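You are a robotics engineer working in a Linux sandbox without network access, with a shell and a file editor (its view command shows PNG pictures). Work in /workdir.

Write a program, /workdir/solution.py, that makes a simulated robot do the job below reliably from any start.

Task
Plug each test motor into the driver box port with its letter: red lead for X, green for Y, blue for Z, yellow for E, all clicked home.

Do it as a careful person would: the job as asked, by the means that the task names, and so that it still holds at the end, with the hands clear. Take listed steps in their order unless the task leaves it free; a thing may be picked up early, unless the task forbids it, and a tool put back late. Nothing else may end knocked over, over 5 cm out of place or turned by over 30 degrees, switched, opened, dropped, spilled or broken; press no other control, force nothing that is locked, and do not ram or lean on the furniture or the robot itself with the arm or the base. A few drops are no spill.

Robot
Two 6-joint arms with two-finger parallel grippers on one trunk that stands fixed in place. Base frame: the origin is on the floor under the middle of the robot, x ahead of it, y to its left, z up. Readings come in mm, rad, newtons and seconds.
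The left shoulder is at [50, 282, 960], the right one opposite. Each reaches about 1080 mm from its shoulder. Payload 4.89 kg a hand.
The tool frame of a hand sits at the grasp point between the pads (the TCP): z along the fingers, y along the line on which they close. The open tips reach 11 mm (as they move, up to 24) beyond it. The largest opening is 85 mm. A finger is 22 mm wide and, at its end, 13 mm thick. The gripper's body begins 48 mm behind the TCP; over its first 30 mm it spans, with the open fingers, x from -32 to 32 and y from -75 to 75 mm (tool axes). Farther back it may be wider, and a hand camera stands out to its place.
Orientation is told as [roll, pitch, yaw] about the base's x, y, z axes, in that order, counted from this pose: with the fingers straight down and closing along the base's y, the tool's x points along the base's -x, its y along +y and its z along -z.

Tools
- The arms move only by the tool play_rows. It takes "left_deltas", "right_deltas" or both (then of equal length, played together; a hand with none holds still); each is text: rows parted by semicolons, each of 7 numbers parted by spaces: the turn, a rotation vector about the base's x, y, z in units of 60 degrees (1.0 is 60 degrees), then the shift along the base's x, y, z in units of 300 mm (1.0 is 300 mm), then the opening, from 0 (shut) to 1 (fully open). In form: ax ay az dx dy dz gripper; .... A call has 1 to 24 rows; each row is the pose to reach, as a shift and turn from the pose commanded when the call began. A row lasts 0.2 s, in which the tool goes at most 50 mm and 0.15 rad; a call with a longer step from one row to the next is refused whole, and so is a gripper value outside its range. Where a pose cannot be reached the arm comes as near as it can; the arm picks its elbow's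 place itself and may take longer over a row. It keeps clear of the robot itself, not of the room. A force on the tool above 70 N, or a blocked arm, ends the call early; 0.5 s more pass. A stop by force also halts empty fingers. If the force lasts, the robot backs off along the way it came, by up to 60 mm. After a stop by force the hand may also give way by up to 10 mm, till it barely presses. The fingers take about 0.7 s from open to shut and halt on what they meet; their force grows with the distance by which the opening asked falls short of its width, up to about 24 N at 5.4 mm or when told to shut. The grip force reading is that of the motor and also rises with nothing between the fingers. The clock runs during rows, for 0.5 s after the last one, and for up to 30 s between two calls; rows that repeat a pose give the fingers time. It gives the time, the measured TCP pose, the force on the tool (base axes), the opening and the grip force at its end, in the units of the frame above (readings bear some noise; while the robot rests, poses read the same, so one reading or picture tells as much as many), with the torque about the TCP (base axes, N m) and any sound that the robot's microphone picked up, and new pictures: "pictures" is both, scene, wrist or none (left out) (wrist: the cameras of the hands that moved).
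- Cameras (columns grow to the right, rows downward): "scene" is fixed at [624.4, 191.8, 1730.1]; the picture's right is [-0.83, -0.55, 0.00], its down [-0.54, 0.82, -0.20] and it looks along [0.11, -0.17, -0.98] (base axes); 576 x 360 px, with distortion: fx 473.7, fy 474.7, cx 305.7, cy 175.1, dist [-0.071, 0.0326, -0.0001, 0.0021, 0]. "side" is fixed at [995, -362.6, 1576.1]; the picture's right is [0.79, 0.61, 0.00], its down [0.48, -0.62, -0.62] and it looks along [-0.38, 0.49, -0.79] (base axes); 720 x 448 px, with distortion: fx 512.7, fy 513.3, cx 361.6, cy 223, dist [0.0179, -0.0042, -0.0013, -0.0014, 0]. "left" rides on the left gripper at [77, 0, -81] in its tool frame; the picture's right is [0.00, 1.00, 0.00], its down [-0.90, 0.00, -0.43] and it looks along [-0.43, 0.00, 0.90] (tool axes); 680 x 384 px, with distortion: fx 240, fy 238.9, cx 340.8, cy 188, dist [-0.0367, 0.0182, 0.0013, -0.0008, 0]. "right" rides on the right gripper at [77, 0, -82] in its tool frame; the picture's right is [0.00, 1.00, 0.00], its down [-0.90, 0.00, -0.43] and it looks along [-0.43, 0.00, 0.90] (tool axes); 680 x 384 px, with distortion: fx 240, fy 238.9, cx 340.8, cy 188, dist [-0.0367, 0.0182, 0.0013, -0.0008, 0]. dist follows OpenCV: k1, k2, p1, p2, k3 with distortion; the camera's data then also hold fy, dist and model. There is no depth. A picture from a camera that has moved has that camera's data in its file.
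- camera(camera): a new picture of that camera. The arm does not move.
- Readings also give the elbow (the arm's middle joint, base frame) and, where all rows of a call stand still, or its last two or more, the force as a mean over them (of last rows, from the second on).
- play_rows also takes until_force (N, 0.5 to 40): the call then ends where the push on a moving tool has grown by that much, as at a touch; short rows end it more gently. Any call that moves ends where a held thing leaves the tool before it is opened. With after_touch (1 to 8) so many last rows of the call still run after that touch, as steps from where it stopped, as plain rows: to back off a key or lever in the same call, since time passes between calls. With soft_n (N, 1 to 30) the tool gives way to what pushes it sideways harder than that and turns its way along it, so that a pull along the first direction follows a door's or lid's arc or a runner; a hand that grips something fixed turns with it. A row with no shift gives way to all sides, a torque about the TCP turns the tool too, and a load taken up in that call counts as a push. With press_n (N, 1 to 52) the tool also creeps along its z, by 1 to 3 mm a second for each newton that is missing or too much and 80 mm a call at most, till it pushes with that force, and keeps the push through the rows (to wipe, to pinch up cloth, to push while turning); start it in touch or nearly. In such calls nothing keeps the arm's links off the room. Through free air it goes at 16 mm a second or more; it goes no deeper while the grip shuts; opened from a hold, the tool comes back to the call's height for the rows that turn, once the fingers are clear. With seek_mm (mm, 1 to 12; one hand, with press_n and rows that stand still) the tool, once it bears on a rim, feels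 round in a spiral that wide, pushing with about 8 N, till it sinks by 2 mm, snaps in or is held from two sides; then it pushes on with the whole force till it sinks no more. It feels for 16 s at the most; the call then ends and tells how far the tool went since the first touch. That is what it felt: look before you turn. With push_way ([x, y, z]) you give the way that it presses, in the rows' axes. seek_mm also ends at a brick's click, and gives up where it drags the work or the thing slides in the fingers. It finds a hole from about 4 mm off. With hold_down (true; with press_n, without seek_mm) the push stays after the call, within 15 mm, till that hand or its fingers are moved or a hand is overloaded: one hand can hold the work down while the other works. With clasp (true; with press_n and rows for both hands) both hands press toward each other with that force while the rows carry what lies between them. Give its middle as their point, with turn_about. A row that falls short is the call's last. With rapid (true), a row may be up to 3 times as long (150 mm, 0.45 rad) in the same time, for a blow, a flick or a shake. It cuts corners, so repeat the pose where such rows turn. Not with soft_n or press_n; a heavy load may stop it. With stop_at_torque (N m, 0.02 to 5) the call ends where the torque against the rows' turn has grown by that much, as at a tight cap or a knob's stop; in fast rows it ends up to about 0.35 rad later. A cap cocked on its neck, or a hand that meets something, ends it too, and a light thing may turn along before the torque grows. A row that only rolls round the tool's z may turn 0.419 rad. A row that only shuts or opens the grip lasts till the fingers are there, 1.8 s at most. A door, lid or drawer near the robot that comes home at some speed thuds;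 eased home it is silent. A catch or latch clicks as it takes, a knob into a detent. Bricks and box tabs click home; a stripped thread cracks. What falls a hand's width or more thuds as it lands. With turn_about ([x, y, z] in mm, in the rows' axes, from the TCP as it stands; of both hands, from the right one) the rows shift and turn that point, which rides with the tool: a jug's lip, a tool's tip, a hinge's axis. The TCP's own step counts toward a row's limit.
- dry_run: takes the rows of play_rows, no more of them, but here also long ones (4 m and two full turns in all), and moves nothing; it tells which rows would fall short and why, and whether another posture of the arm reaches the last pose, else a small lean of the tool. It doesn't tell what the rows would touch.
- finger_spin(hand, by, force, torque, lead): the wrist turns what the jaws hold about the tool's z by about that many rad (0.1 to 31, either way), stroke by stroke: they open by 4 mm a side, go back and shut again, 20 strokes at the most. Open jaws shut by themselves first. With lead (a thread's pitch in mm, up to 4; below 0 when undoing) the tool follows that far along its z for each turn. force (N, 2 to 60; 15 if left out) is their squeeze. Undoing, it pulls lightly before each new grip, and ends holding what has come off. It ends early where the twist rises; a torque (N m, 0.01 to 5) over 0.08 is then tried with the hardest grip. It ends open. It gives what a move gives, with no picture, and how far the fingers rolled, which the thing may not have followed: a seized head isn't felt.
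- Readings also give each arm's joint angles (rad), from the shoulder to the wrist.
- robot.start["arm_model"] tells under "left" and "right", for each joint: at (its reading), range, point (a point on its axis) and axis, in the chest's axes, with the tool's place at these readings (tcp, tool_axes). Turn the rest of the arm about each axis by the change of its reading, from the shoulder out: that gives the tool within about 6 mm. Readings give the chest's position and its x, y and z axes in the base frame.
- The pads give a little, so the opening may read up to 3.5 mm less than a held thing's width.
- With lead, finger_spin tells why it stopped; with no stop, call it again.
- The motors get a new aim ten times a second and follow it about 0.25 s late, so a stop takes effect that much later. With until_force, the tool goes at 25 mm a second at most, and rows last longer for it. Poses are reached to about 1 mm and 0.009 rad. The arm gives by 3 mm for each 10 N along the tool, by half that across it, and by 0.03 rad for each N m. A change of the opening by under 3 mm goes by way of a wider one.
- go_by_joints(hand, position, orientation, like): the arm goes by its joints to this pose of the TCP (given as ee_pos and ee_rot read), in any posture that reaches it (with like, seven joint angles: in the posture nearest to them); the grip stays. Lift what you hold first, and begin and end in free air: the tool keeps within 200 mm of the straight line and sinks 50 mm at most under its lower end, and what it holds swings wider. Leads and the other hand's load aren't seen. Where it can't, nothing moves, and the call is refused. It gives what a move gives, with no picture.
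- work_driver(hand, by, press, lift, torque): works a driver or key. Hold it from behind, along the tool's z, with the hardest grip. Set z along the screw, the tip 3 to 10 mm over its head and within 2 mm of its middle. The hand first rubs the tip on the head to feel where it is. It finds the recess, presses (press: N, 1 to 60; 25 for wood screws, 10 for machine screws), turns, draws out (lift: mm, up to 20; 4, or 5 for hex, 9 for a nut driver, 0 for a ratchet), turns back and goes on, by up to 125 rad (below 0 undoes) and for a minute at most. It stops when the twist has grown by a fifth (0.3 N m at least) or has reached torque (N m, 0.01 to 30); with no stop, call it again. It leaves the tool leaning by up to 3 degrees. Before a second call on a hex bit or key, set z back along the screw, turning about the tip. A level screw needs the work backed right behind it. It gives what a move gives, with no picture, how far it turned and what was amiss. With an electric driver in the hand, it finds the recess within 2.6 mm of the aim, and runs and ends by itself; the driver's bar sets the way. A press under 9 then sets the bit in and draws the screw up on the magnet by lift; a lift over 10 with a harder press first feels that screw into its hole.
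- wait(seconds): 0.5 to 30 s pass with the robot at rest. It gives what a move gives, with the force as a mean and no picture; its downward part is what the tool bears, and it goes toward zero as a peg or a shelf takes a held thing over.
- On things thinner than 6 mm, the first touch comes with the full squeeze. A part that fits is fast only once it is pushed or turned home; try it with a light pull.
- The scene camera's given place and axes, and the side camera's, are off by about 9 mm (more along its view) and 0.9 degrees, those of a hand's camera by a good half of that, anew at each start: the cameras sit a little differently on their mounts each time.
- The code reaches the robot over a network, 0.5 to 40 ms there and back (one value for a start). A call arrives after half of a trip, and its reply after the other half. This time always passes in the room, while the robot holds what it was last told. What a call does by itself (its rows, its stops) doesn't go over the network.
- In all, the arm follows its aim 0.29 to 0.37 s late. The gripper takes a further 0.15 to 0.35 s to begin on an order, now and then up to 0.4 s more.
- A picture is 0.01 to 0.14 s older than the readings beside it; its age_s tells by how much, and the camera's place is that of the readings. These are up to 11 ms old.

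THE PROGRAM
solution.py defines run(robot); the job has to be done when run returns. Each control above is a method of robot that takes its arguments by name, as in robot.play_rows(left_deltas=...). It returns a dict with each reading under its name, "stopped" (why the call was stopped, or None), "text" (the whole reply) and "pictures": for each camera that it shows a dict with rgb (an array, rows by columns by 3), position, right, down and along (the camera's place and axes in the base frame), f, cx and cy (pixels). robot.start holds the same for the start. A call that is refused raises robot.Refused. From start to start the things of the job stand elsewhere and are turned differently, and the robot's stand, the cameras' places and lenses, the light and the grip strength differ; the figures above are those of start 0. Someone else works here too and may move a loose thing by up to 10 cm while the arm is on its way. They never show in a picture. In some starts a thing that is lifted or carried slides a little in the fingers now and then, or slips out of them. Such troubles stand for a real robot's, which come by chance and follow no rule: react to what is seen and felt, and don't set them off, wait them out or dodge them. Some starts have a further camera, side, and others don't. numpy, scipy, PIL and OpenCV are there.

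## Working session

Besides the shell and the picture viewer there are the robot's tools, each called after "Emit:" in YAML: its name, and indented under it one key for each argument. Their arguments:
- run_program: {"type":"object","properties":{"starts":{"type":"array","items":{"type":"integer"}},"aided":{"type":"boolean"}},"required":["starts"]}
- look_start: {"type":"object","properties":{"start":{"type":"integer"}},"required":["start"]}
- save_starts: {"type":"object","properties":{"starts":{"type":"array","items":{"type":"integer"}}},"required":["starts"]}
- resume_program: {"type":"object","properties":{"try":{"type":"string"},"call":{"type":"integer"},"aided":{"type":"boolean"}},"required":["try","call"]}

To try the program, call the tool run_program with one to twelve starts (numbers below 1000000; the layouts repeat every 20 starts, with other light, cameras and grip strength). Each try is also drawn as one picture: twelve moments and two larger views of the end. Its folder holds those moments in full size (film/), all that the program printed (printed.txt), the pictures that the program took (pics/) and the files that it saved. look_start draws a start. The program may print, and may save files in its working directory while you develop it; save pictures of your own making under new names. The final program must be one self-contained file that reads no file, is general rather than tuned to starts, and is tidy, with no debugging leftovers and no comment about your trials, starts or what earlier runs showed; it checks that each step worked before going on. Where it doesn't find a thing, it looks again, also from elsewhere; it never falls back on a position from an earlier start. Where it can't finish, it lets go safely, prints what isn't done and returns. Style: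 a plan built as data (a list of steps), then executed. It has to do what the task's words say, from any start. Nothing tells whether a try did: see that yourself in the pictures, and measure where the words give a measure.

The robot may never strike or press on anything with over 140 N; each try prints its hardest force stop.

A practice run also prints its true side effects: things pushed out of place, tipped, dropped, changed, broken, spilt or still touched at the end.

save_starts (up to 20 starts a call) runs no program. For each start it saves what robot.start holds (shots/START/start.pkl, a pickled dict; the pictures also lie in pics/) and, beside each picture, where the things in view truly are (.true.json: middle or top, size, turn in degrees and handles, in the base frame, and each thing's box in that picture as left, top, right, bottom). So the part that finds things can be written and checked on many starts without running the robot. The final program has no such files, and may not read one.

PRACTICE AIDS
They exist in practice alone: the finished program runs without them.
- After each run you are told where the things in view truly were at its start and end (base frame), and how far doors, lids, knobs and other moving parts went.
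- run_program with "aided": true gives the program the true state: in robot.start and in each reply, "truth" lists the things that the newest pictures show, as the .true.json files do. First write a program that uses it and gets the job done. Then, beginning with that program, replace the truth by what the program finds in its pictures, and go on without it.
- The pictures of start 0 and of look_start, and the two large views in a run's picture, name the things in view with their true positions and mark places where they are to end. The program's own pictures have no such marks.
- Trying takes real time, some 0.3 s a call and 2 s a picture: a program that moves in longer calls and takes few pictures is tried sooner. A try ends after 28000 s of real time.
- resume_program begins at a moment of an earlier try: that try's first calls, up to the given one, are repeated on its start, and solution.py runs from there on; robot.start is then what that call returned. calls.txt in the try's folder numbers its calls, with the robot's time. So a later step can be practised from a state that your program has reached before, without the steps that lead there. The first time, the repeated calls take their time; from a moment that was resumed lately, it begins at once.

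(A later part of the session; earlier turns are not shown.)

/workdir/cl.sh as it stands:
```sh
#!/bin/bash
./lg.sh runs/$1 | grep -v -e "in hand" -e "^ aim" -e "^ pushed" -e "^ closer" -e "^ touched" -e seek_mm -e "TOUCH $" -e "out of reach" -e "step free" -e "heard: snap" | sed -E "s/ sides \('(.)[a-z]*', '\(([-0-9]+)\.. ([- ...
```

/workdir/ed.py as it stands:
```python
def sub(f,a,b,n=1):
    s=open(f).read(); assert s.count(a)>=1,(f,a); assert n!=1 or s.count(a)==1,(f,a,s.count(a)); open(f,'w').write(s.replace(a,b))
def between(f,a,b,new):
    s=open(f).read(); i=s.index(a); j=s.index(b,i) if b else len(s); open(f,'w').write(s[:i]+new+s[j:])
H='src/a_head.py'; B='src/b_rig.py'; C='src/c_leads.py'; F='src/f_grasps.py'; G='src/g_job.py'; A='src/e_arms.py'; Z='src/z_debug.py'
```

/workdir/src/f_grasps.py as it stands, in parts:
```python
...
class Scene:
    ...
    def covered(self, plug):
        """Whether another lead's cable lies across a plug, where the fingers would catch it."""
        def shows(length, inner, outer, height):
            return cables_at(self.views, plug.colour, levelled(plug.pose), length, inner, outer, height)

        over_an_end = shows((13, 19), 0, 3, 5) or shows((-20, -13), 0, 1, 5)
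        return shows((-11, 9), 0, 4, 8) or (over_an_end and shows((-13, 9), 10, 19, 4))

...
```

Emit:
run_program:
  starts: [181,185,187,207]
  aided: true

```text
start 181: the program ran to its end; ended at 665 s after 278 calls; force stops 0; side effects: none; picture: runs/026_start181/film.png
truly, at the start (base frame, mm): red motor lead middle [800.0, 98.0, 742.0]; red plug middle [812.0, 288.0, 746.0], turned -3.0 degrees; red plug middle [789.0, -91.0, 746.0], turned 177.0 degrees; green motor lead middle [761.0, 160.0, 743.0]; green plug middle [732.0, 341.0, 746.0], turned 21.0 degrees; green plug middle [715.0, -20.0, 746.0], turned 151.0 degrees; blue motor lead middle [720.0, 70.0, 742.0]; blue plug middle [694.0, 258.0, 746.0], turned 5.0 degrees; blue plug middle [730.0, -117.0, 746.0], turned 174.0 degrees; yellow motor lead middle [874.0, 73.0, 742.0]; yellow plug middle [866.0, 263.0, 746.0], turned 2.0 degrees; yellow plug middle [881.0, -117.0, 746.0], turned -178.0 degrees; flank rib middle [737.0, -303.0, 778.0], turned -90.0 degrees; loin rib middle [737.0, -395.0, 773.0], turned -90.0 degrees; chest rib middle [849.0, -303.0, 781.0], turned -90.0 degrees
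truly, at the end (base frame, mm): red motor lead middle [790.0, 21.0, 752.0]; red plug middle [880.0, 126.0, 766.0], turned -90.0 degrees; red plug middle [880.0, -80.0, 766.0], turned -90.0 degrees; green motor lead middle [790.0, 191.0, 754.0]; green plug middle [880.0, 294.0, 766.0], turned -90.0 degrees; green plug middle [880.0, 88.0, 766.0], turned -90.0 degrees; blue motor lead middle [789.0, -53.0, 753.0]; blue plug middle [880.0, 50.0, 766.0], turned -90.0 degrees; blue plug middle [880.0, -155.0, 766.0], turned -90.0 degrees; yellow motor lead middle [791.0, 111.0, 752.0]; yellow plug middle [880.0, 220.0, 766.0], turned -90.0 degrees; yellow plug middle [880.0, 13.0, 766.0], turned -90.0 degrees; flank rib middle [737.0, -303.0, 778.0], turned -90.0 degrees; chest rib middle [849.0, -303.0, 781.0], turned -90.0 degrees; neck frill middle [905.0, -307.0, 780.0], turned -90.0 degrees; loin rib middle [737.0, -395.0, 773.0], turned -90.0 degrees
All four leads are clicked home.

start 185: the program ran to its end; ended at 641 s after 265 calls; force stops 0; side effects: none; picture: runs/026_start185/film.png
truly, at the start (base frame, mm): red motor lead middle [771.0, 135.0, 742.0]; red plug middle [747.0, 324.0, 746.0], turned 7.0 degrees; red plug middle [794.0, -53.0, 746.0], turned -173.0 degrees; green motor lead middle [705.0, -52.0, 742.0]; green plug middle [716.0, 138.0, 746.0], turned -3.0 degrees; green plug middle [694.0, -242.0, 746.0], turned 177.0 degrees; blue motor lead middle [726.0, 10.0, 742.0]; blue plug middle [735.0, 199.0, 746.0], turned -3.0 degrees; blue plug middle [717.0, -180.0, 746.0], turned 177.0 degrees; yellow motor lead middle [834.0, 46.0, 742.0]; yellow plug middle [840.0, 236.0, 746.0], turned -2.0 degrees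; yellow plug middle [829.0, -144.0, 746.0], turned 178.0 degrees; flank rib middle [737.0, -303.0, 778.0], turned -90.0 degrees; loin rib middle [737.0, -395.0, 773.0], turned -90.0 degrees; chest rib middle [849.0, -303.0, 781.0], turned -90.0 degrees; dinosaur spine middle [793.0, -425.0, 772.0], turned -90.0 degrees
truly, at the end (base frame, mm): red motor lead middle [790.0, 23.0, 754.0]; red plug middle [880.0, 126.0, 766.0], turned -90.0 degrees; red plug middle [880.0, -80.0, 766.0], turned -90.0 degrees; green motor lead middle [790.0, 192.0, 753.0]; green plug middle [880.0, 295.0, 766.0], turned -90.0 degrees; green plug middle [880.0, 88.0, 766.0], turned -90.0 degrees; blue motor lead middle [791.0, -45.0, 753.0]; blue plug middle [879.0, 51.0, 766.0], turned -92.0 degrees; blue plug middle [880.0, -155.0, 766.0], turned -90.0 degrees; yellow motor lead middle [791.0, 111.0, 752.0]; yellow plug middle [880.0, 220.0, 766.0], turned -90.0 degrees; yellow plug middle [880.0, 13.0, 766.0], turned -90.0 degrees; flank rib middle [737.0, -303.0, 778.0], turned -90.0 degrees; chest rib middle [849.0, -303.0, 781.0], turned -90.0 degrees; neck frill middle [905.0, -307.0, 780.0], turned -90.0 degrees; loin rib middle [737.0, -395.0, 773.0], turned -90.0 degrees
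All four leads are clicked home.

start 187: the program ran to its end; ended at 1561 s after 611 calls; force stops 0; side effects: none; picture: runs/026_start187/film.png
truly, at the start (base frame, mm): red motor lead middle [788.0, 253.0, 742.0]; red plug middle [823.0, 440.0, 746.0], turned -11.0 degrees; red plug middle [768.0, 64.0, 746.0], turned 179.0 degrees; green motor lead middle [747.0, 16.0, 742.0]; green plug middle [719.0, 204.0, 746.0], turned 6.0 degrees; green plug middle [777.0, -172.0, 746.0], turned -171.0 degrees; blue motor lead middle [705.0, 194.0, 742.0]; blue plug middle [681.0, 382.0, 746.0], turned 7.0 degrees; blue plug middle [729.0, 5.0, 746.0], turned -173.0 degrees; yellow motor lead middle [797.0, 1.0, 744.0]; yellow plug middle [764.0, 186.0, 746.0], turned 10.0 degrees; yellow plug middle [853.0, -174.0, 749.0], turned -169.0 degrees; flank rib middle [687.0, -253.0, 778.0], turned -90.0 degrees; loin rib middle [687.0, -345.0, 773.0], turned -90.0 degrees; chest rib middle [799.0, -253.0, 781.0], turned -90.0 degrees; dinosaur spine middle [743.0, -375.0, 772.0], turned -90.0 degrees
truly, at the end (base frame, mm): red motor lead middle [741.0, 77.0, 750.0]; red plug middle [830.0, 177.0, 766.0], turned -90.0 degrees; red plug middle [830.0, -30.0, 766.0], turned -90.0 degrees; green motor lead middle [741.0, 239.0, 752.0]; green plug middle [830.0, 345.0, 766.0], turned -90.0 degrees; green plug middle [830.0, 138.0, 766.0], turned -90.0 degrees; blue motor lead middle [740.0, -1.0, 753.0]; blue plug middle [830.0, 100.0, 766.0], turned -90.0 degrees; blue plug middle [830.0, -105.0, 766.0], turned -90.0 degrees; yellow motor lead middle [742.0, -33.0, 744.0]; yellow plug middle [636.0, 122.0, 746.0], turned 16.0 degrees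; yellow plug middle [836.0, -175.0, 750.0], turned 157.0 degrees; flank rib middle [687.0, -253.0, 778.0], turned -90.0 degrees; chest rib middle [799.0, -253.0, 781.0], turned -90.0 degrees; neck frill middle [855.0, -257.0, 780.0], turned -90.0 degrees; loin rib middle [687.0, -345.0, 773.0], turned -90.0 degrees
The step to haul the yellow lead broke off: The truth value of an empty array is ambiguous. Use `array.size > 0` to check that an array is not empty.
Traceback (most recent call last):
  File "solution.py", line 1279, in do
    done = getattr(self, step.action)(step)
  File "solution.py", line 1306, in haul
    grasp, plug = min(ways, key=lambda way: way[0].cost + 5 * self.scene.covered(way[1]), default=(None, None))
                  ~~~^^^^^^^^^^^^^^^^^^^^^^^^^^^^^^^^^^^^^^^^^^^^^^^^^^^^^^^^^^^^^^^^^^^^^^^^^^^^^^^^^^^^^^^^^^
ValueError: The truth value of an empty array is ambiguous. Use `array.size > 0` to check that an array is not empty.
Not done: no plug is clicked home in port E, motor E.

start 207: the program ran to its end; ended at 1471 s after 572 calls; force stops 0; side effects: none; picture: runs/026_start207/film.png
truly, at the start (base frame, mm): red motor lead middle [788.0, 253.0, 742.0]; red plug middle [823.0, 440.0, 746.0], turned -11.0 degrees; red plug middle [768.0, 64.0, 746.0], turned 179.0 degrees; green motor lead middle [747.0, 16.0, 742.0]; green plug middle [719.0, 204.0, 746.0], turned 6.0 degrees; green plug middle [777.0, -172.0, 746.0], turned -171.0 degrees; blue motor lead middle [705.0, 194.0, 742.0]; blue plug middle [681.0, 382.0, 746.0], turned 7.0 degrees; blue plug middle [729.0, 5.0, 746.0], turned -173.0 degrees; yellow motor lead middle [797.0, 1.0, 744.0]; yellow plug middle [764.0, 186.0, 746.0], turned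 10.0 degrees; yellow plug middle [853.0, -174.0, 749.0], turned -169.0 degrees; flank rib middle [687.0, -253.0, 778.0], turned -90.0 degrees; loin rib middle [687.0, -345.0, 773.0], turned -90.0 degrees; chest rib middle [799.0, -253.0, 781.0], turned -90.0 degrees; dinosaur spine middle [743.0, -375.0, 772.0], turned -90.0 degrees
truly, at the end (base frame, mm): red motor lead middle [743.0, 67.0, 751.0]; red plug middle [830.0, 177.0, 766.0], turned -90.0 degrees; red plug middle [830.0, -30.0, 766.0], turned -90.0 degrees; green motor lead middle [741.0, 240.0, 752.0]; green plug middle [830.0, 345.0, 766.0], turned -90.0 degrees; green plug middle [830.0, 139.0, 766.0], turned -90.0 degrees; blue motor lead middle [739.0, -1.0, 754.0]; blue plug middle [830.0, 100.0, 766.0], turned -90.0 degrees; blue plug middle [830.0, -105.0, 766.0], turned -91.0 degrees; yellow motor lead middle [739.0, -31.0, 743.0]; yellow plug middle [626.0, 115.0, 746.0], turned 3.0 degrees; yellow plug middle [844.0, -175.0, 750.0], turned 173.0 degrees; flank rib middle [687.0, -253.0, 778.0], turned -90.0 degrees; chest rib middle [799.0, -253.0, 781.0], turned -90.0 degrees; neck frill middle [855.0, -257.0, 780.0], turned -90.0 degrees; loin rib middle [687.0, -345.0, 773.0], turned -90.0 degrees
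The step to haul the yellow lead broke off: The truth value of an empty array is ambiguous. Use `array.size > 0` to check that an array is not empty.
Traceback (most recent call last):
  File "solution.py", line 1279, in do
    done = getattr(self, step.action)(step)
  File "solution.py", line 1306, in haul
    grasp, plug = min(ways, key=lambda way: way[0].cost + 5 * self.scene.covered(way[1]), default=(None, None))
                  ~~~^^^^^^^^^^^^^^^^^^^^^^^^^^^^^^^^^^^^^^^^^^^^^^^^^^^^^^^^^^^^^^^^^^^^^^^^^^^^^^^^^^^^^^^^^^
ValueError: The truth value of an empty array is ambiguous. Use `array.size > 0` to check that an array is not empty.
Not done: no plug is clicked home in port E, motor E.
```

```bash
cd /workdir && cat > /tmp/e.py <<'EOF'
from ed import *
sub(F,'''        return shows((-11, 9), 0, 4, 8) or (over_an_end and shows((-13, 9), 10, 19, 4))''','''        return bool(shows((-11, 9), 0, 4, 8) or (over_an_end and shows((-13, 9), 10, 19, 4)))''')
EOF
python /tmp/e.py; grep -c "step press" runs/026_start18[15]/log.txt; ./cl.sh 026_start207 | head -50; grep -n "pictures" runs/026_start207/log.txt | grep -E "r\(-?[0-9]{1,2}\.[0-9] -(2[6-9]|3)" | cut -c1-90 | head
```

```text
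runs/026_start181/log.txt:4
runs/026_start185/log.txt:3
>  r(-16 317|80) r(-70 -52|-88) g(-62 -288|-82) g(-118 80|96) b(-109 -110|-83) b(-156 259|99) y(14 -289|-77) y(-73 62|100) r<y []
step park blue None
 Sr(-110 -108) 1.06 to [-195.  -146.8    6. ] >  r(-16 316|80) r(-70 -51|-88) g(-62 -287|-83) g(-118 80|95) b(-156 223|88) b(-194 -147|-97) y(14 -289|-77) y(-73 63|100) r<y [b]
step park green None
 Sl(-118 78) 0.57 to [-205.   142.4    6. ] >  r(-16 317|80) r(-70 -52|-88) g(-84 -208|-70) g(-206 143|110) b(-157 223|88) b(-194 -147|-97) y(14 -289|-77) y(-73 62|100) b<g r<y [b]
 Sr(-84 -206) 0.08 to [-167.  -232.6    6. ] >  r(-16 317|80) r(-70 -51|-87) g(-166 -233|-84) g(-205 137|99) b(-157 223|88) b(-194 -147|-98) y(14 -289|-77) y(-73 62|100) b<g r<y [bg]
step park yellow None
 Sr(13 -287) 1.57 to [-205. -292.    6.] >  r(-16 317|80) r(-70 -51|-88) g(-166 -234|-84) g(-205 137|99) b(-157 223|88) b(-194 -147|-98) y(12 -290|-79) y(-73 63|100) b<g r<y [bg]
 Sr(11 -287) 1.08 to [-205.  -291.7    6. ] >  r(-16 316|80) r(-70 -52|-89) g(-165 -233|-87) g(-205 137|99) b(-157 223|88) b(-194 -147|-98) y(10 -290|-82) y(-72 61|95) b<g r<y [bg]
 Sr(10 -287) 0.99 to [-205.  -292.8    6. ] >  r(-17 316|80) r(-70 -51|-89) g(-166 -233|-84) g(-205 137|99) b(-157 223|88) b(-195 -147|-98) y(9 -289|-85) y(-72 61|95) b<g r<y [bg]
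 Sr(8 -287) 0.89 to [-205.  -292.9    6. ] >  r(-16 317|80) r(-70 -51|-90) g(-166 -233|-84) g(-205 137|99) b(-157 223|88) b(-195 -147|-98) y(7 -290|-87) y(-72 61|96) b<g r<y [bg]
 Sr(8 -288) 0.83 to [-205.  -293.1    6. ] >  r(-16 317|79) r(-70 -51|-90) g(-166 -233|-85) g(-205 137|99) b(-157 223|88) b(-194 -147|-98) y(8 -290|-88) y(-72 61|95) b<g r<y [bg]
 Sr(7 -288) 0.82 to [-205. -293.    6.] >  r(-16 317|80) r(-70 -52|-90) g(-166 -233|-84) g(-205 137|99) b(-157 223|88) b(-195 -147|-98) y(7 -290|-89) y(-72 61|95) b<g r<y [bg]
step park red None
 Sl(-16 314) 0.42 to [-167.   313.8    6. ] >  r(-70 -43|-81) r(-168 315|110) g(-166 -233|-84) g(-205 137|99) b(-157 223|89) b(-195 -147|-97) y(7 -290|-88) y(-91 60|106) b<g r<y [bg]
 Sl(-70 -40) 1.66 to [-205.  -61.    6.] >  r(-158 304|107) r(-204 -62|-96) g(-166 -233|-83) g(-205 136|99) b(-157 223|88) b(-194 -147|-98) y(7 -290|-88) y(-79 57|89) b<g b<r g<r [bg]
 Sl(-156 300) 0.04 to [-167.   313.7    6. ] >  r(-167 315|83) r(-205 -56|-95) g(-166 -233|-84) g(-205 137|99) b(-157 223|88) b(-195 -147|-94) y(7 -290|-89) y(-80 57|88) b<g b<r g<r [bgr]
step plug yellow motor E
 Sl(-79 55) 0.14 >  r(-167 315|82) r(-205 -56|-94) g(-166 -234|-84) g(-205 137|99) b(-157 223|89) b(-194 -148|-98) y(8 -290|-88) y(-91 59|79) b<g b<r g<r [bgr]
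 Sl(-91 57) 0.09 >  r(-167 314|81) r(-205 -56|-94) g(-166 -233|-84) g(-205 137|100) b(-158 223|89) b(-195 -147|-98) y(8 -290|-87) y(-102 56|79) b<g b<r g<r [bgr]
 Sl(-101 54) 0.07 >  r(-167 314|81) r(-205 -56|-94) g(-166 -233|-84) g(-205 136|99) b(-157 223|89) b(-194 -147|-98) y(7 -290|-87) y(-109 53|78) b<g b<r g<r [bgr]
 Sl(-108 51) 0.06 >  r(-167 314|81) r(-205 -56|-94) g(-166 -233|-83) g(-205 137|99) b(-158 223|89) b(-195 -147|-98) y(7 -289|-87) y(-116 50|78) b<g b<r g<r [bgr]
 Sl(-116 48) 0.06 >  r(-167 315|81) r(-205 -56|-94) g(-166 -233|-84) g(-205 137|99) b(-157 223|89) b(-195 -147|-98) y(8 -290|-88) y(-123 47|77) b<g b<r g<r [bgr]
 Sl(-123 45) 0.05 >  r(-167 315|83) r(-205 -56|-94) g(-166 -233|-83) g(-205 137|98) b(-158 223|88) b(-195 -147|-98) y(8 -290|-88) y(-131 43|78) b<g b<r g<r [bgr]
step plug yellow port E
 Sr(8 -289) 0.89 >  r(-167 316|81) r(-205 -56|-95) g(-166 -234|-84) g(-205 137|99) b(-157 224|89) b(-195 -148|-98) y(8 -290|-88) y(-131 43|78) b<g b<r g<r [bgr]
 Sr(7 -288) 0.9 >  r(-167 315|81) r(-205 -56|-94) g(-166 -233|-85) g(-205 137|99) b(-157 223|89) b(-195 -147|-98) y(7 -290|-89) y(-131 43|78) b<g b<r g<r [bgr]
 Sr(7 -288) 0.9 >  r(-167 315|82) r(-205 -56|-94) g(-166 -234|-84) g(-205 137|99) b(-157 223|89) b(-194 -147|-98) y(6 -290|-91) y(-130 44|79) b<g b<r g<r [bgr]
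 Sr(7 -287) 0.9 >  r(-167 315|82) r(-205 -56|-94) g(-166 -233|-84) g(-205 137|100) b(-157 224|89) b(-194 -147|-98) y(6 -290|-91) y(-130 43|79) b<g b<r g<r [bgr]
 Sr(6 -288) 0.89 >  r(-167 315|83) r(-205 -56|-94) g(-166 -234|-85) g(-205 137|99) b(-157 223|89) b(-195 -148|-99) y(5 -290|-94) y(-131 43|79) b<g b<r g<r [bgr]
 Sr(5 -288) 0.9 >  r(-167 314|82) r(-205 -56|-94) g(-166 -233|-84) g(-205 137|99) b(-157 223|89) b(-195 -147|-99) y(5 -290|-93) y(-131 43|79) b<g b<r g<r [bgr]
step plug red motor X
 Sr(-205 -55) 1.12  sought (0.4 -0.2 0.2|-0 0 1)
> mX r(-182 138|97) g(-166 -233|-84) g(-205 137|99) b(-157 223|88) b(-195 -147|-98) y(5 -289|-94) y(-131 43|79) b<g b<r r<y y<r [bg]
step plug red port X
 cable ('right', '(-149.4 -47.2 0.5|-57 0 0)', 18.0, 4.52, '(-127.6 -80.7 14.5|-57 0 0)')
> mX r(-188 107|98) g(-166 -233|-84) g(-205 137|99) b(-157 223|89) b(-195 -147|-97) y(4 -289|-93) y(-131 43|79) b<g b<r g<r r<y [bg]
 Sl(-187 105) 2.86  sought (-1.6 0.2 -1.1|-0 0 0)
> pXmX g(-166 -233|-84) g(-205 137|99) b(-158 223|89) b(-195 -147|-98) y(5 -289|-94) y(-131 43|79) b<g [bg]
step plug green motor Y
 Sl(-204 135) 0.04  sought (-0.7 0.0 1.4|-0 3 -0)
> pXmYmX g(-164 -70|-94) b(-158 223|88) b(-195 -147|-97) y(5 -290|-93) y(-131 43|79) [b]
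step plug green port Y
 Sl(-164 -68) 1.29  sought (-0.7 0.3 1.8|0 5 2)
> pXpYmYmX b(-158 223|89) b(-195 -148|-98) y(5 -290|-93) y(-131 44|79) [b]
step plug blue motor Z
 Sr(-194 -145) 0.04  sought (0.0 0.3 0.7|0 1 2)
> pXpYmYmXmZ b(-168 69|93) y(5 -290|-94) y(-131 43|79) y<b []
step plug blue port Z
 Sl(-167 67) 1.05  sought (-1.3 -0.4 1.9|0 4 1)
54:   #38 133.1 r(13.9 -286.5 54.7|-77 -12 -0) off [0.  0.  0.2] F[0.1 0.  0.1] o26.6 {'pi
69:   #49 158.6 r(12.1 -287.5 57.0|-79 -12 0) off [0.  0.1 0.2] F[-0.1 -0.1 -0.1] o26.9 {'
83:   #59 183.4 r(10.6 -288.8 57.1|-82 -12 0) off [-0.  -0.   0.2] F[ 0.1 -0.1 -0.1] o26.7
97:   #69 208.1 r(7.2 -287.1 56.8|-85 -12 0) off [-0.1  0.  -0. ] F[ 0.4 -0.1 -0.2] o26.8 
112:   #80 234.7 r(7.5 -288.3 57.3|-87 -12 -0) off [ 0.1 -0.1 -0.1] F[-0.2  0.3 -0.2] o27.
126:   #90 260.4 r(8.4 -289.1 56.8|-88 -12 0) off [0.  0.1 0.1] F[-0.  -0.1  0.1] o26.7 {'
280:   #197 545.9 r(8.5 -288.5 56.2|-87 -12 -0) off [0.  0.  0.2] F[-0.2  0.  -0.2] o26.6 
286:   #201 552.1 r(8.3 -289.0 8.2|-91 -12 -0) off [0.  0.1 0. ] F[ 1.3 -0.2  0.5] o15.9 {
295:   #208 570.7 r(7.1 -287.5 57.7|-88 -12 -0) off [0.  0.  0.3] F[-0.  -0.1  0. ] o27.0 
301:   #212 577.1 r(8.4 -288.7 8.4|-92 -12 0) off [0. 0. 0.] F[ 1.4 -0.2 -0.1] o16.1 {'pic
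```

```bash
cd /workdir && ./build.sh final && wc solution.py && awk 'length>120' solution.py | wc -l && grep -n -i "DBG\|truth\|debug\|pickle\|open(" solution.py; python -c "import ast;ast.parse(open('solution.py').read());print('ok')"; python -m pyflakes solution.py 2>&1 | head; cat build.sh
```

```text
1676 solution.py
 1676 10956 87119 solution.py
0
ok
python3.13: No module named pyflakes
#!/bin/bash
# build.sh dbg | final
cd /workdir
if [ "$1" = final ]; then cat src/[a-y]_*.py | grep -v '#DBG$' > solution.py; else cat src/[a-z]_*.py > solution.py; fi
python -c "import ast;ast.parse(open('solution.py').read())"; wc -l solution.py
```

```bash
cd /workdir && sed -n 1,420p solution.py
```

```text
"""Plug four test motors into their driver box ports with the leads of their colours.

The rig is found in the pictures, its letters are read, and both hand cameras are calibrated on it. The job is then a
list of steps, one for each socket. Lengths are in mm. The rig's frame has its origin on the table under the middle of
the box's front, x into the sockets, y to the left and z up. A plug's frame has its origin in the middle of its
coloured body, x toward its nose and z through a broad side. A hand's frame has its origin between the shut fingertips,
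x away from the camera and z toward the wrist.
"""
import copy
import itertools
import re
from collections import Counter
from dataclasses import dataclass
from functools import lru_cache

import cv2
import numpy as np
from scipy import ndimage, optimize
from scipy.sparse import coo_matrix, csgraph
from scipy.spatial.distance import cdist
from scipy.spatial.transform import Rotation

LEAD_OF = {"X": "red", "Y": "green", "Z": "blue", "E": "yellow"}
HANDS = ("left", "right")
SIDE = {"left": 1, "right": -1}

# The rig.
PORT_Y = (57.0, 19.0, -19.0, -57.0)
MOTOR_Y = (225.0, 150.0, -150.0, -225.0)
SOCKET_Z = 25.6
BOX_TOP = 54.0
TABLE_EDGE = -238.0

# A lead.
BODY = np.array([12.0, 8.0, 6.0])  # half sizes
NOSE_TIP = 20.0
BOOT_END = -20.0
CABLE_START = np.array([BOOT_END - 3, 0, 0])
CABLE_LENGTH = 330.0
SPINE = np.linspace([BOOT_END, 0, 0], [NOSE_TIP, 0, 0], 11)

EX, EY, EZ = np.eye(3)


# ---------------------------------------------------------------- geometry

def turn(yaw=0.0, pitch=0.0, roll=0.0):
    """The rotation by these angles (degrees) about z, then the new y, then the new x."""
    return Rotation.from_euler("xyz", [roll, pitch, yaw], degrees=True).as_matrix()


def wrap(degrees):
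    return (degrees + 180.0) % 360.0 - 180.0


@dataclass
class Pose:
    p: np.ndarray
    R: np.ndarray

    def __matmul__(self, other):
        return Pose(self.p + self.R @ other.p, self.R @ other.R)

    def __call__(self, points):
        return np.asarray(points, float) @ self.R.T + self.p

    def inv(self):
        return Pose(-self.R.T @ self.p, self.R.T)

    def shifted(self, by):
        return Pose(self.p + by, self.R)

    def nudged(self, step):
        """This pose after a small shift (step[:3]) and turn (step[3:], rad) in its own axes."""
        return self @ Pose(np.asarray(step[:3], float), cv2.Rodrigues(np.asarray(step[3:], float))[0])

    def step_to(self, other):
        """The step for which nudged gives the other pose."""
        return np.r_[self.R.T @ (other.p - self.p), cv2.Rodrigues(self.R.T @ other.R)[0].ravel()]

    @property
    def heading(self):
        return np.degrees(np.arctan2(self.R[1, 0], self.R[0, 0]))


def place(x, y, z, yaw=0.0, pitch=0.0, roll=0.0):
    return Pose(np.array([x, y, z], float), turn(yaw, pitch, roll))


def corners(low, high):
    return np.array(list(itertools.product(*zip(low, high))), float)


def sample(image, uv, outside=0.0):
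    """The image's values at these pixel places, interpolated."""
    flat = np.ascontiguousarray(uv, np.float32).reshape(-1, 2)
    pad = -len(flat) % 1024
    grid = np.vstack([flat, np.zeros((pad, 2), np.float32)]).reshape(-1, 1024, 2)
    values = cv2.remap(image, grid, None, cv2.INTER_LINEAR, borderValue=(float(outside),) * 4)
    return values.reshape(-1, *image.shape[2:])[:len(flat)].reshape(uv.shape[:-1] + image.shape[2:])


def plane_grid(middle, right, down, width, height, scale):
    """Points of a rectangle in space, laid out as a picture with `scale` pixels a mm."""
    across = (np.arange(round(width * scale)) - (round(width * scale) - 1) / 2) / scale
    along = (np.arange(round(height * scale)) - (round(height * scale) - 1) / 2) / scale
    return np.asarray(middle, float) + across[None, :, None] * right + along[:, None, None] * down


# ---------------------------------------------------------------- pictures

def finger_parts(opening):
    """The corners (hand's frame) of each finger's pad, back, knuckle and inner link."""
    gap, rise = opening / 2, 13.0 * (max(opening - 12.0, 0.0) / 73.0) ** 2
    parts = [corners((-11, gap, rise), (11, gap + 8, rise + 8)),
             corners((-11, gap, rise + 8), (11, gap + 13, rise + 41)),
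             corners((-13, gap, rise + 41), (13, gap + 31, rise + 62)),
             np.vstack([corners((-17, gap, rise + 46), (17, gap + 15, rise + 46)),
                        corners((-19, 6, 116), (19, 21, 116))])]
    return parts + [part * [1, -1, 1] for part in parts]


class View:
    """One picture with its camera, placed in `frame`. A hand's picture also knows that hand's pose and opening."""

    def __init__(self, picture, frame, hand=None, pose=None, opening=None):
        self.rgb = np.asarray(picture["rgb"], np.float32)
        self.grey = self.rgb.mean(axis=2)
        u, _, vt = np.linalg.svd(np.array([picture["right"], picture["down"], picture["along"]], float).T)
        self.told = self.camera = frame.inv() @ Pose(np.array(picture["position"], float), u @ vt)
        self.focus = np.array([picture["f"], picture.get("fy", picture["f"])], float)
        self.centre = np.array([picture["cx"], picture["cy"]], float)
        self.dist = np.array(picture.get("dist", np.zeros(5)), float)
        self.hand, self.pose, self.opening = hand, pose, opening
        self.cache = {}
        self.correct(np.zeros(6))

    def correct(self, mount_error):
        """Apply the error of the camera's mount, and mark the pixels that the hand doesn't hide."""
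        self.camera = self.told.nudged(mount_error)
        self.open = np.ones(self.grey.shape, np.float32)
        if self.hand:
            for part in finger_parts(self.opening):
                outline = cv2.convexHull(np.round(self.project(self.pose(part))).astype(np.int32))
                cv2.fillConvexPoly(self.open, outline, 0.0)
        return self

    def whole(self):
        """This view with no pixel marked as hidden, for what lies between the fingers."""
        view = copy.copy(self)
        view.open = np.ones_like(self.open)
        return view

    def project(self, points, camera=None):
        """Pixel places of points; what is far out of view lands outside the picture."""
        camera = camera or self.camera
        local = (points - camera.p) @ camera.R
        depth = np.maximum(local[..., 2], 1.0)
        x, y = local[..., 0] / depth, local[..., 1] / depth
        k1, k2, p1, p2, k3 = self.dist
        r2 = np.minimum(x * x + y * y, 3.0)
        radial = 1 + r2 * (k1 + r2 * (k2 + r2 * k3))
        bent = np.stack([x * radial + 2 * p1 * x * y + p2 * (r2 + 2 * x * x),
                         y * radial + 2 * p2 * x * y + p1 * (r2 + 2 * y * y)], axis=-1)
        return np.clip(bent * self.focus + self.centre, -3000, 3000)


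# ---------------------------------------------------------------- the rig in pictures

STROKES = {"X": [(-1, -1, 1, 1), (1, -1, -1, 1)],
           "Y": [(-1, -1, 0, 0.1), (1, -1, 0, 0.1), (0, 0.1, 0, 1)],
           "Z": [(-0.9, -1, 0.9, -1), (0.9, -1, -0.9, 1), (-0.9, 1, 0.9, 1)],
           "E": [(-0.85, -1, -0.85, 1), (-0.85, -1, 0.95, -1), (-0.85, 0, 0.8, 0), (-0.85, 1, 0.95, 1)]}


def pattern(size, scale, ground, patches, letter=None, letter_height=0.0):
    """A grey drawing: rectangles (x, y, width, height, shade) and a letter on a ground, counted from its middle."""
    fine = 8
    shape = np.round(np.array(size) * scale).astype(int)
    image = np.full((shape[1] * fine, shape[0] * fine), ground, np.float32)

    def pixel(x, y):
        return tuple(int(round(v)) for v in (np.array([x, y]) * scale + shape / 2) * fine - 0.5)

    for x, y, width, height, shade in patches:
        cv2.rectangle(image, pixel(x - width / 2, y - height / 2), pixel(x + width / 2, y + height / 2), shade, -1)
    for x0, y0, x1, y1 in STROKES.get(letter, []):
        w, h = 0.36 * letter_height, 0.44 * letter_height
        cv2.line(image, pixel(x0 * w, y0 * h), pixel(x1 * w, y1 * h), 0.1, round(0.14 * letter_height * scale * fine))
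    return cv2.resize(image, tuple(shape), interpolation=cv2.INTER_AREA)


@dataclass
class Mark:
    """A flat patch of the rig with a known look."""
    kind: str
    middle: np.ndarray
    down: np.ndarray
    size: tuple
    ground: float
    patches: list
    letter_height: float = 0.0
    letter: str = None


def rig_marks():
    marks = []
    for y in PORT_Y:
        marks += [Mark("box top", np.array([18.0, y, BOX_TOP]), -EX, (30, 30), 0.35, [(0, 0, 23, 23, 1.0)], 17.0),
                  Mark("box front", np.array([-0.3, y, 43.8]), -EZ, (21, 18), 0.3, [(0, 0, 14.5, 13.5, 1.0)], 10.5),
                  Mark("port", np.array([-0.4, y, SOCKET_Z]), -EZ, (21, 14), 0.35,
                       [(0, 0, 15, 8.8, 0.7), (0, 0, 13, 6.8, 0.25)])]
    for y in MOTOR_Y:
        marks += [Mark("motor", np.array([11.6, y, 46.1]), -EZ, (16, 15), 0.8, [], 13.0),
                  Mark("housing", np.array([-0.3, y, SOCKET_Z]), -EZ, (21, 17), 1.0, [(0, 0, 14, 7.8, 0.25)])]
    return marks


def peak(scores):
    """The highest score and its place (column, row) from the middle, to a fraction of a pixel."""
    row, column = np.unravel_index(np.argmax(scores), scores.shape)
    at = np.array([column, row], float)
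    if not (0 < row < scores.shape[0] - 1 and 0 < column < scores.shape[1] - 1):
        return -1.0, at
    for axis, (a, b, c) in enumerate((scores[row, column - 1:column + 2], scores[row - 1:row + 2, column])):
        at[axis] += 0.5 * (a - c) / min(a - 2 * b + c, -1e-9)
    return float(scores[row, column]), at - (np.array(scores.shape[::-1]) - 1) / 2


def mark_scores(view, rig, mark, reach, scale, letter=None):
    """How well a mark matches at each place within `reach` of where it is expected; None if it can't be seen well."""
    right, down, middle = rig.R @ -EY, rig.R @ mark.down, rig(mark.middle)
    pixels = view.project(plane_grid(middle, right, down, *mark.size, 0.5))
    step = np.array([pixels[0, 1] - pixels[0, 0], pixels[1, 0] - pixels[0, 0]]) / 2
    facing = np.cross(down, right) @ (view.camera.p - middle) > 0
    if not facing or np.linalg.svd(step, compute_uv=False)[1] < 0.3 or sample(view.open, pixels).min() < 0.5:
        return None
    grid = plane_grid(middle, right, down, mark.size[0] + 2 * reach, mark.size[1] + 2 * reach, scale)
    drawn = pattern(mark.size, scale, mark.ground, mark.patches, letter or mark.letter, mark.letter_height)
    blur = np.minimum(0.7 / np.linalg.norm(step, axis=1), 2) * scale
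    drawn = cv2.GaussianBlur(drawn, (0, 0), sigmaX=blur[0], sigmaY=blur[1], borderType=cv2.BORDER_REPLICATE)
    return cv2.matchTemplate(sample(view.grey, view.project(grid)), drawn, cv2.TM_CCOEFF_NORMED)


def match_mark(view, rig, mark, reach, letter=None):
    """The score and pixel place of a mark near where it is expected."""
    scores = mark_scores(view, rig, mark, reach, 3.0, letter)
    if scores is None:
        return -1.0, None
    score, at = peak(scores)
    return score, view.project(rig(mark.middle + (at[0] * -EY + at[1] * mark.down) / 3.0))


def match_box(view, rig, marks):
    """Sightings of the box's marks, matched all together, for a camera that may be well off its told place."""
    shifts = np.array(list(itertools.product(np.arange(-16, 16.1, 1.0), repeat=3)))
    eye, seen, rows = rig.inv()(view.camera.p), [], []
    for mark in marks:
        scores = mark_scores(view, rig, mark, 36.0, 1.0) if mark.middle[1] in PORT_Y else None
        if scores is not None:
            normal, lines = np.cross(mark.down, EY), mark.middle + shifts - eye
            off = eye + lines * ((mark.middle - eye) @ normal / (lines @ normal))[:, None] - mark.middle
            rows.append(sample(scores, np.c_[off @ -EY, off @ mark.down] + 36.0))
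            seen.append(mark)
    if len(seen) < 4:
        return []
    best = np.argmax((np.maximum(rows, 0) ** 2).sum(axis=0))
    found = [(view, m, view.project(rig(m.middle + shifts[best]))) for m, row in zip(seen, rows) if row[best] > 0.45]
    return found if len(found) >= 4 else []


def spot_box(view):
    """The score of the best match for the row of labels on the box in one picture, and the rig's rough pose by it."""
    scale, level = 0.6, view.camera.p[2] - 250.0 if view.hand else 800.0
    size = 900 if view.hand else 1100
    middle = np.r_[view.camera.p[:2] + view.camera.R[:2, 2] * 300 if view.hand else [850, 0], level]
    flat = sample(view.grey, view.project(plane_grid(middle, -EY, -EX, size, size, scale)), view.grey.mean())
    best = (-1.0, None)
    for yaw in range(-36, 37, 6):
        spin = cv2.getRotationMatrix2D(((len(flat) - 1) / 2,) * 2, -yaw, 1.0)
        turned = cv2.warpAffine(flat, spin, flat.shape, borderValue=float(flat.mean()))
        for zoom in 1.06 ** (np.arange(-10, 10) if view.hand else np.arange(-3, 4)):
            drawn = pattern((160, 40), scale * zoom, 0.3, [(y, 0, w, h, shade) for y in PORT_Y
                                                           for w, h, shade in ((23, 23, 1.0), (11, 16, 0.6))])
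            score, at = peak(cv2.matchTemplate(turned, drawn, cv2.TM_CCOEFF_NORMED))
            if score > best[0]:
                seen = middle + turn(yaw) @ np.array([-at[1], -at[0], 0]) / scale
                best = (score, place(*view.camera.p + (seen - view.camera.p) / zoom, yaw) @ place(-18, 0, -BOX_TOP))
    return best


def read_letters(views, rig, marks):
    """Give each label its letter; each letter is there once on the box and once on a motor. Tells the least margin."""
    margin = 1.0
    for kinds, places in ((("box top", "box front"), PORT_Y), (("motor",), MOTOR_Y)):
        votes = np.zeros((4, 4))
        for k, y in enumerate(places):
            rows = []
            for mark, view in itertools.product([m for m in marks if m.kind in kinds and m.middle[1] == y], views):
                found = [match_mark(view, rig, mark, 2.0, letter) for letter in LEAD_OF]
                if max(score for score, _ in found) > 0.6:
                    rows.append([max(score, 0.0) for score, _ in found])
            if rows:
                votes[k] = np.mean(rows, axis=0)
        ranked = sorted(itertools.permutations(range(4)), key=lambda order: -votes[range(4), order].sum())
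        margin = min(margin, votes[range(4), ranked[0]].sum() - votes[range(4), ranked[1]].sum())
        for mark in marks:
            if mark.kind in kinds:
                mark.letter = list(LEAD_OF)[ranked[0][places.index(mark.middle[1])]]
    return margin


def adjust(sightings, rig, mounts):
    """The rig's pose and the mount errors that best explain the sightings (view, mark, pixel), and the misfit left."""
    groups = [(view, np.array([m.middle for v, m, _ in sightings if v is view]),
               np.array([uv for v, _, uv in sightings if v is view])) for view in {s[0] for s in sightings}]
    spread = np.r_[[50, 50, 50, 10], [5, 5, 5, 0.008, 0.008, 0.008] * 2]

    def misfit(x, tolerance):
        errors, moved = {"left": x[4:10], "right": x[10:]}, rig @ place(*x[:4])
        off = np.concatenate([(view.project(moved(points), view.told.nudged(errors[view.hand])) - seen).ravel()
                              for view, points, seen in groups])
        return np.r_[tolerance * np.arcsinh(off / tolerance) / 0.3, x / spread]

    x = np.r_[np.zeros(4), mounts["left"], mounts["right"]]
    for tolerance in (3.0, 0.3):
        fit = optimize.least_squares(misfit, x, x_scale=spread, args=(tolerance,))
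        x = fit.x
    return rig @ place(*x[:4]), {"left": x[4:10], "right": x[10:]}, 0.3 * np.median(abs(fit.fun[:-len(x)]))


def find_rig(views):
    """The rig's pose and the mount errors, roughly, from a picture of each hand; None unless both show the box."""
    spots = [spot_box(view) for view in views]
    found = [match_box(view, rig, rig_marks()) if score > 0.5 else [] for view, (score, rig) in zip(views, spots)]
    if not all(found):
        return None
    rig, mounts, misfit = adjust(sum(found, []), spots[0][1], {hand: np.zeros(6) for hand in HANDS})
    return (rig, mounts) if misfit < 1.0 else None


def calibrate(views, rig, mounts, marks):
    """The rig's pose and the hand cameras' mount errors from close pictures of it; None if they don't fit."""
    for stage, reach in enumerate((None, 6.0, 3.0, 2.0)):
        for view in views:
            view.correct(mounts[view.hand])
        if stage == 2 and read_letters(views, rig, marks) < 0.1:
            return None
        if stage == 0:
            sightings = [sighting for view in views for sighting in match_box(view, rig, marks)]
        else:
            known = [mark for mark in marks if mark.patches or mark.letter]
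            found = [(view, mark, *match_mark(view, rig, mark, reach)) for view in views for mark in known]
            sightings = [(view, mark, uv) for view, mark, score, uv in found if score > (0.5 if stage == 1 else 0.7)]
        if len(sightings) < 8:
            return None
        rig, mounts, misfit = adjust(sightings, rig, mounts)
    enough = all(sum(view.hand == hand for view, _, _ in sightings) >= 15 for hand in HANDS)
    return (rig, mounts) if enough and misfit < 0.5 else None


# ---------------------------------------------------------------- the leads in pictures

# Tints are log(red / green) and log(blue / green); DULL lies between grey and wood.
TINT = {"red": (1.04, -0.08), "green": (-0.67, -0.87), "blue": (-0.45, 0.53), "yellow": (0.12, -1.22)}
DULL = np.array([0.08, -0.18])
ROUNDING = 1.9  # of the body's edges
NOSE = (np.array([12.0, -6, -3]), np.array([NOSE_TIP, 6, 3]))
BOOT = (np.array([-26.0, -4, -4]), np.array([-12.0, 4, 4]))
INSIDE = np.array(list(itertools.product((-9, -4.5, 0, 4.5, 9), (-5, 0, 5), (-1, 4.5))), float)
BESIDE = np.array(list(itertools.product((-8, 0, 8), (-17, 17), (2,))), float)


@dataclass(eq=False)
class Plug:
    colour: str
    pose: Pose
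    caught: list = None  # the other leads whose cables the fingers took along with it


def work_grid(z, scale):
    """Points at one height over all of the table on which the leads may lie."""
    return plane_grid([-115, 50, z], -EY, -EX, 900, 380, scale)


def tints(rgb):
    logs = np.log(rgb + 10)
    return logs[..., ::2] - logs[..., 1:2]


def tint_strength(rgb, colour):
    """How much colours lean toward a lead's: about 1 on its plugs, 0 on dull things."""
    tint, aim = tints(rgb) - DULL, TINT[colour] - DULL
    along, across = tint @ aim / (aim @ aim), abs(tint @ [aim[1], -aim[0]]) / (aim @ aim)
    return along - 3 * np.maximum(across - 0.05 - 0.3 * along, 0)


def colour_map(view, colour):
    """For each pixel, from 0 to 1, how much it shows this lead's colour."""
    if colour not in view.cache:
        view.cache[colour] = np.clip((tint_strength(view.rgb, colour) - 0.27) / 0.3, 0, 1).astype(np.float32)
    return view.cache[colour]


def colour_at(views, colour, points):
    """How much of the colour each view shows at these points; NaN where it can't see them."""
    pixels = [view.project(points) for view in views]
    return np.array([np.where(sample(view.open, uv) > 0.5, sample(colour_map(view, colour), uv), np.nan)
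                     for view, uv in zip(views, pixels)])


def agreed(values):
    """The least of the views' values; 0 where none has one."""
    return np.nan_to_num(np.fmin.reduce(values, axis=0))


def behind(box, eye, points):
    """Which points a box (low and high corner) hides from an eye."""
    line = points - eye
    cuts = (np.array(box)[:, None] - eye) / np.where(abs(line) < 1e-9, 1e-9, line)
```

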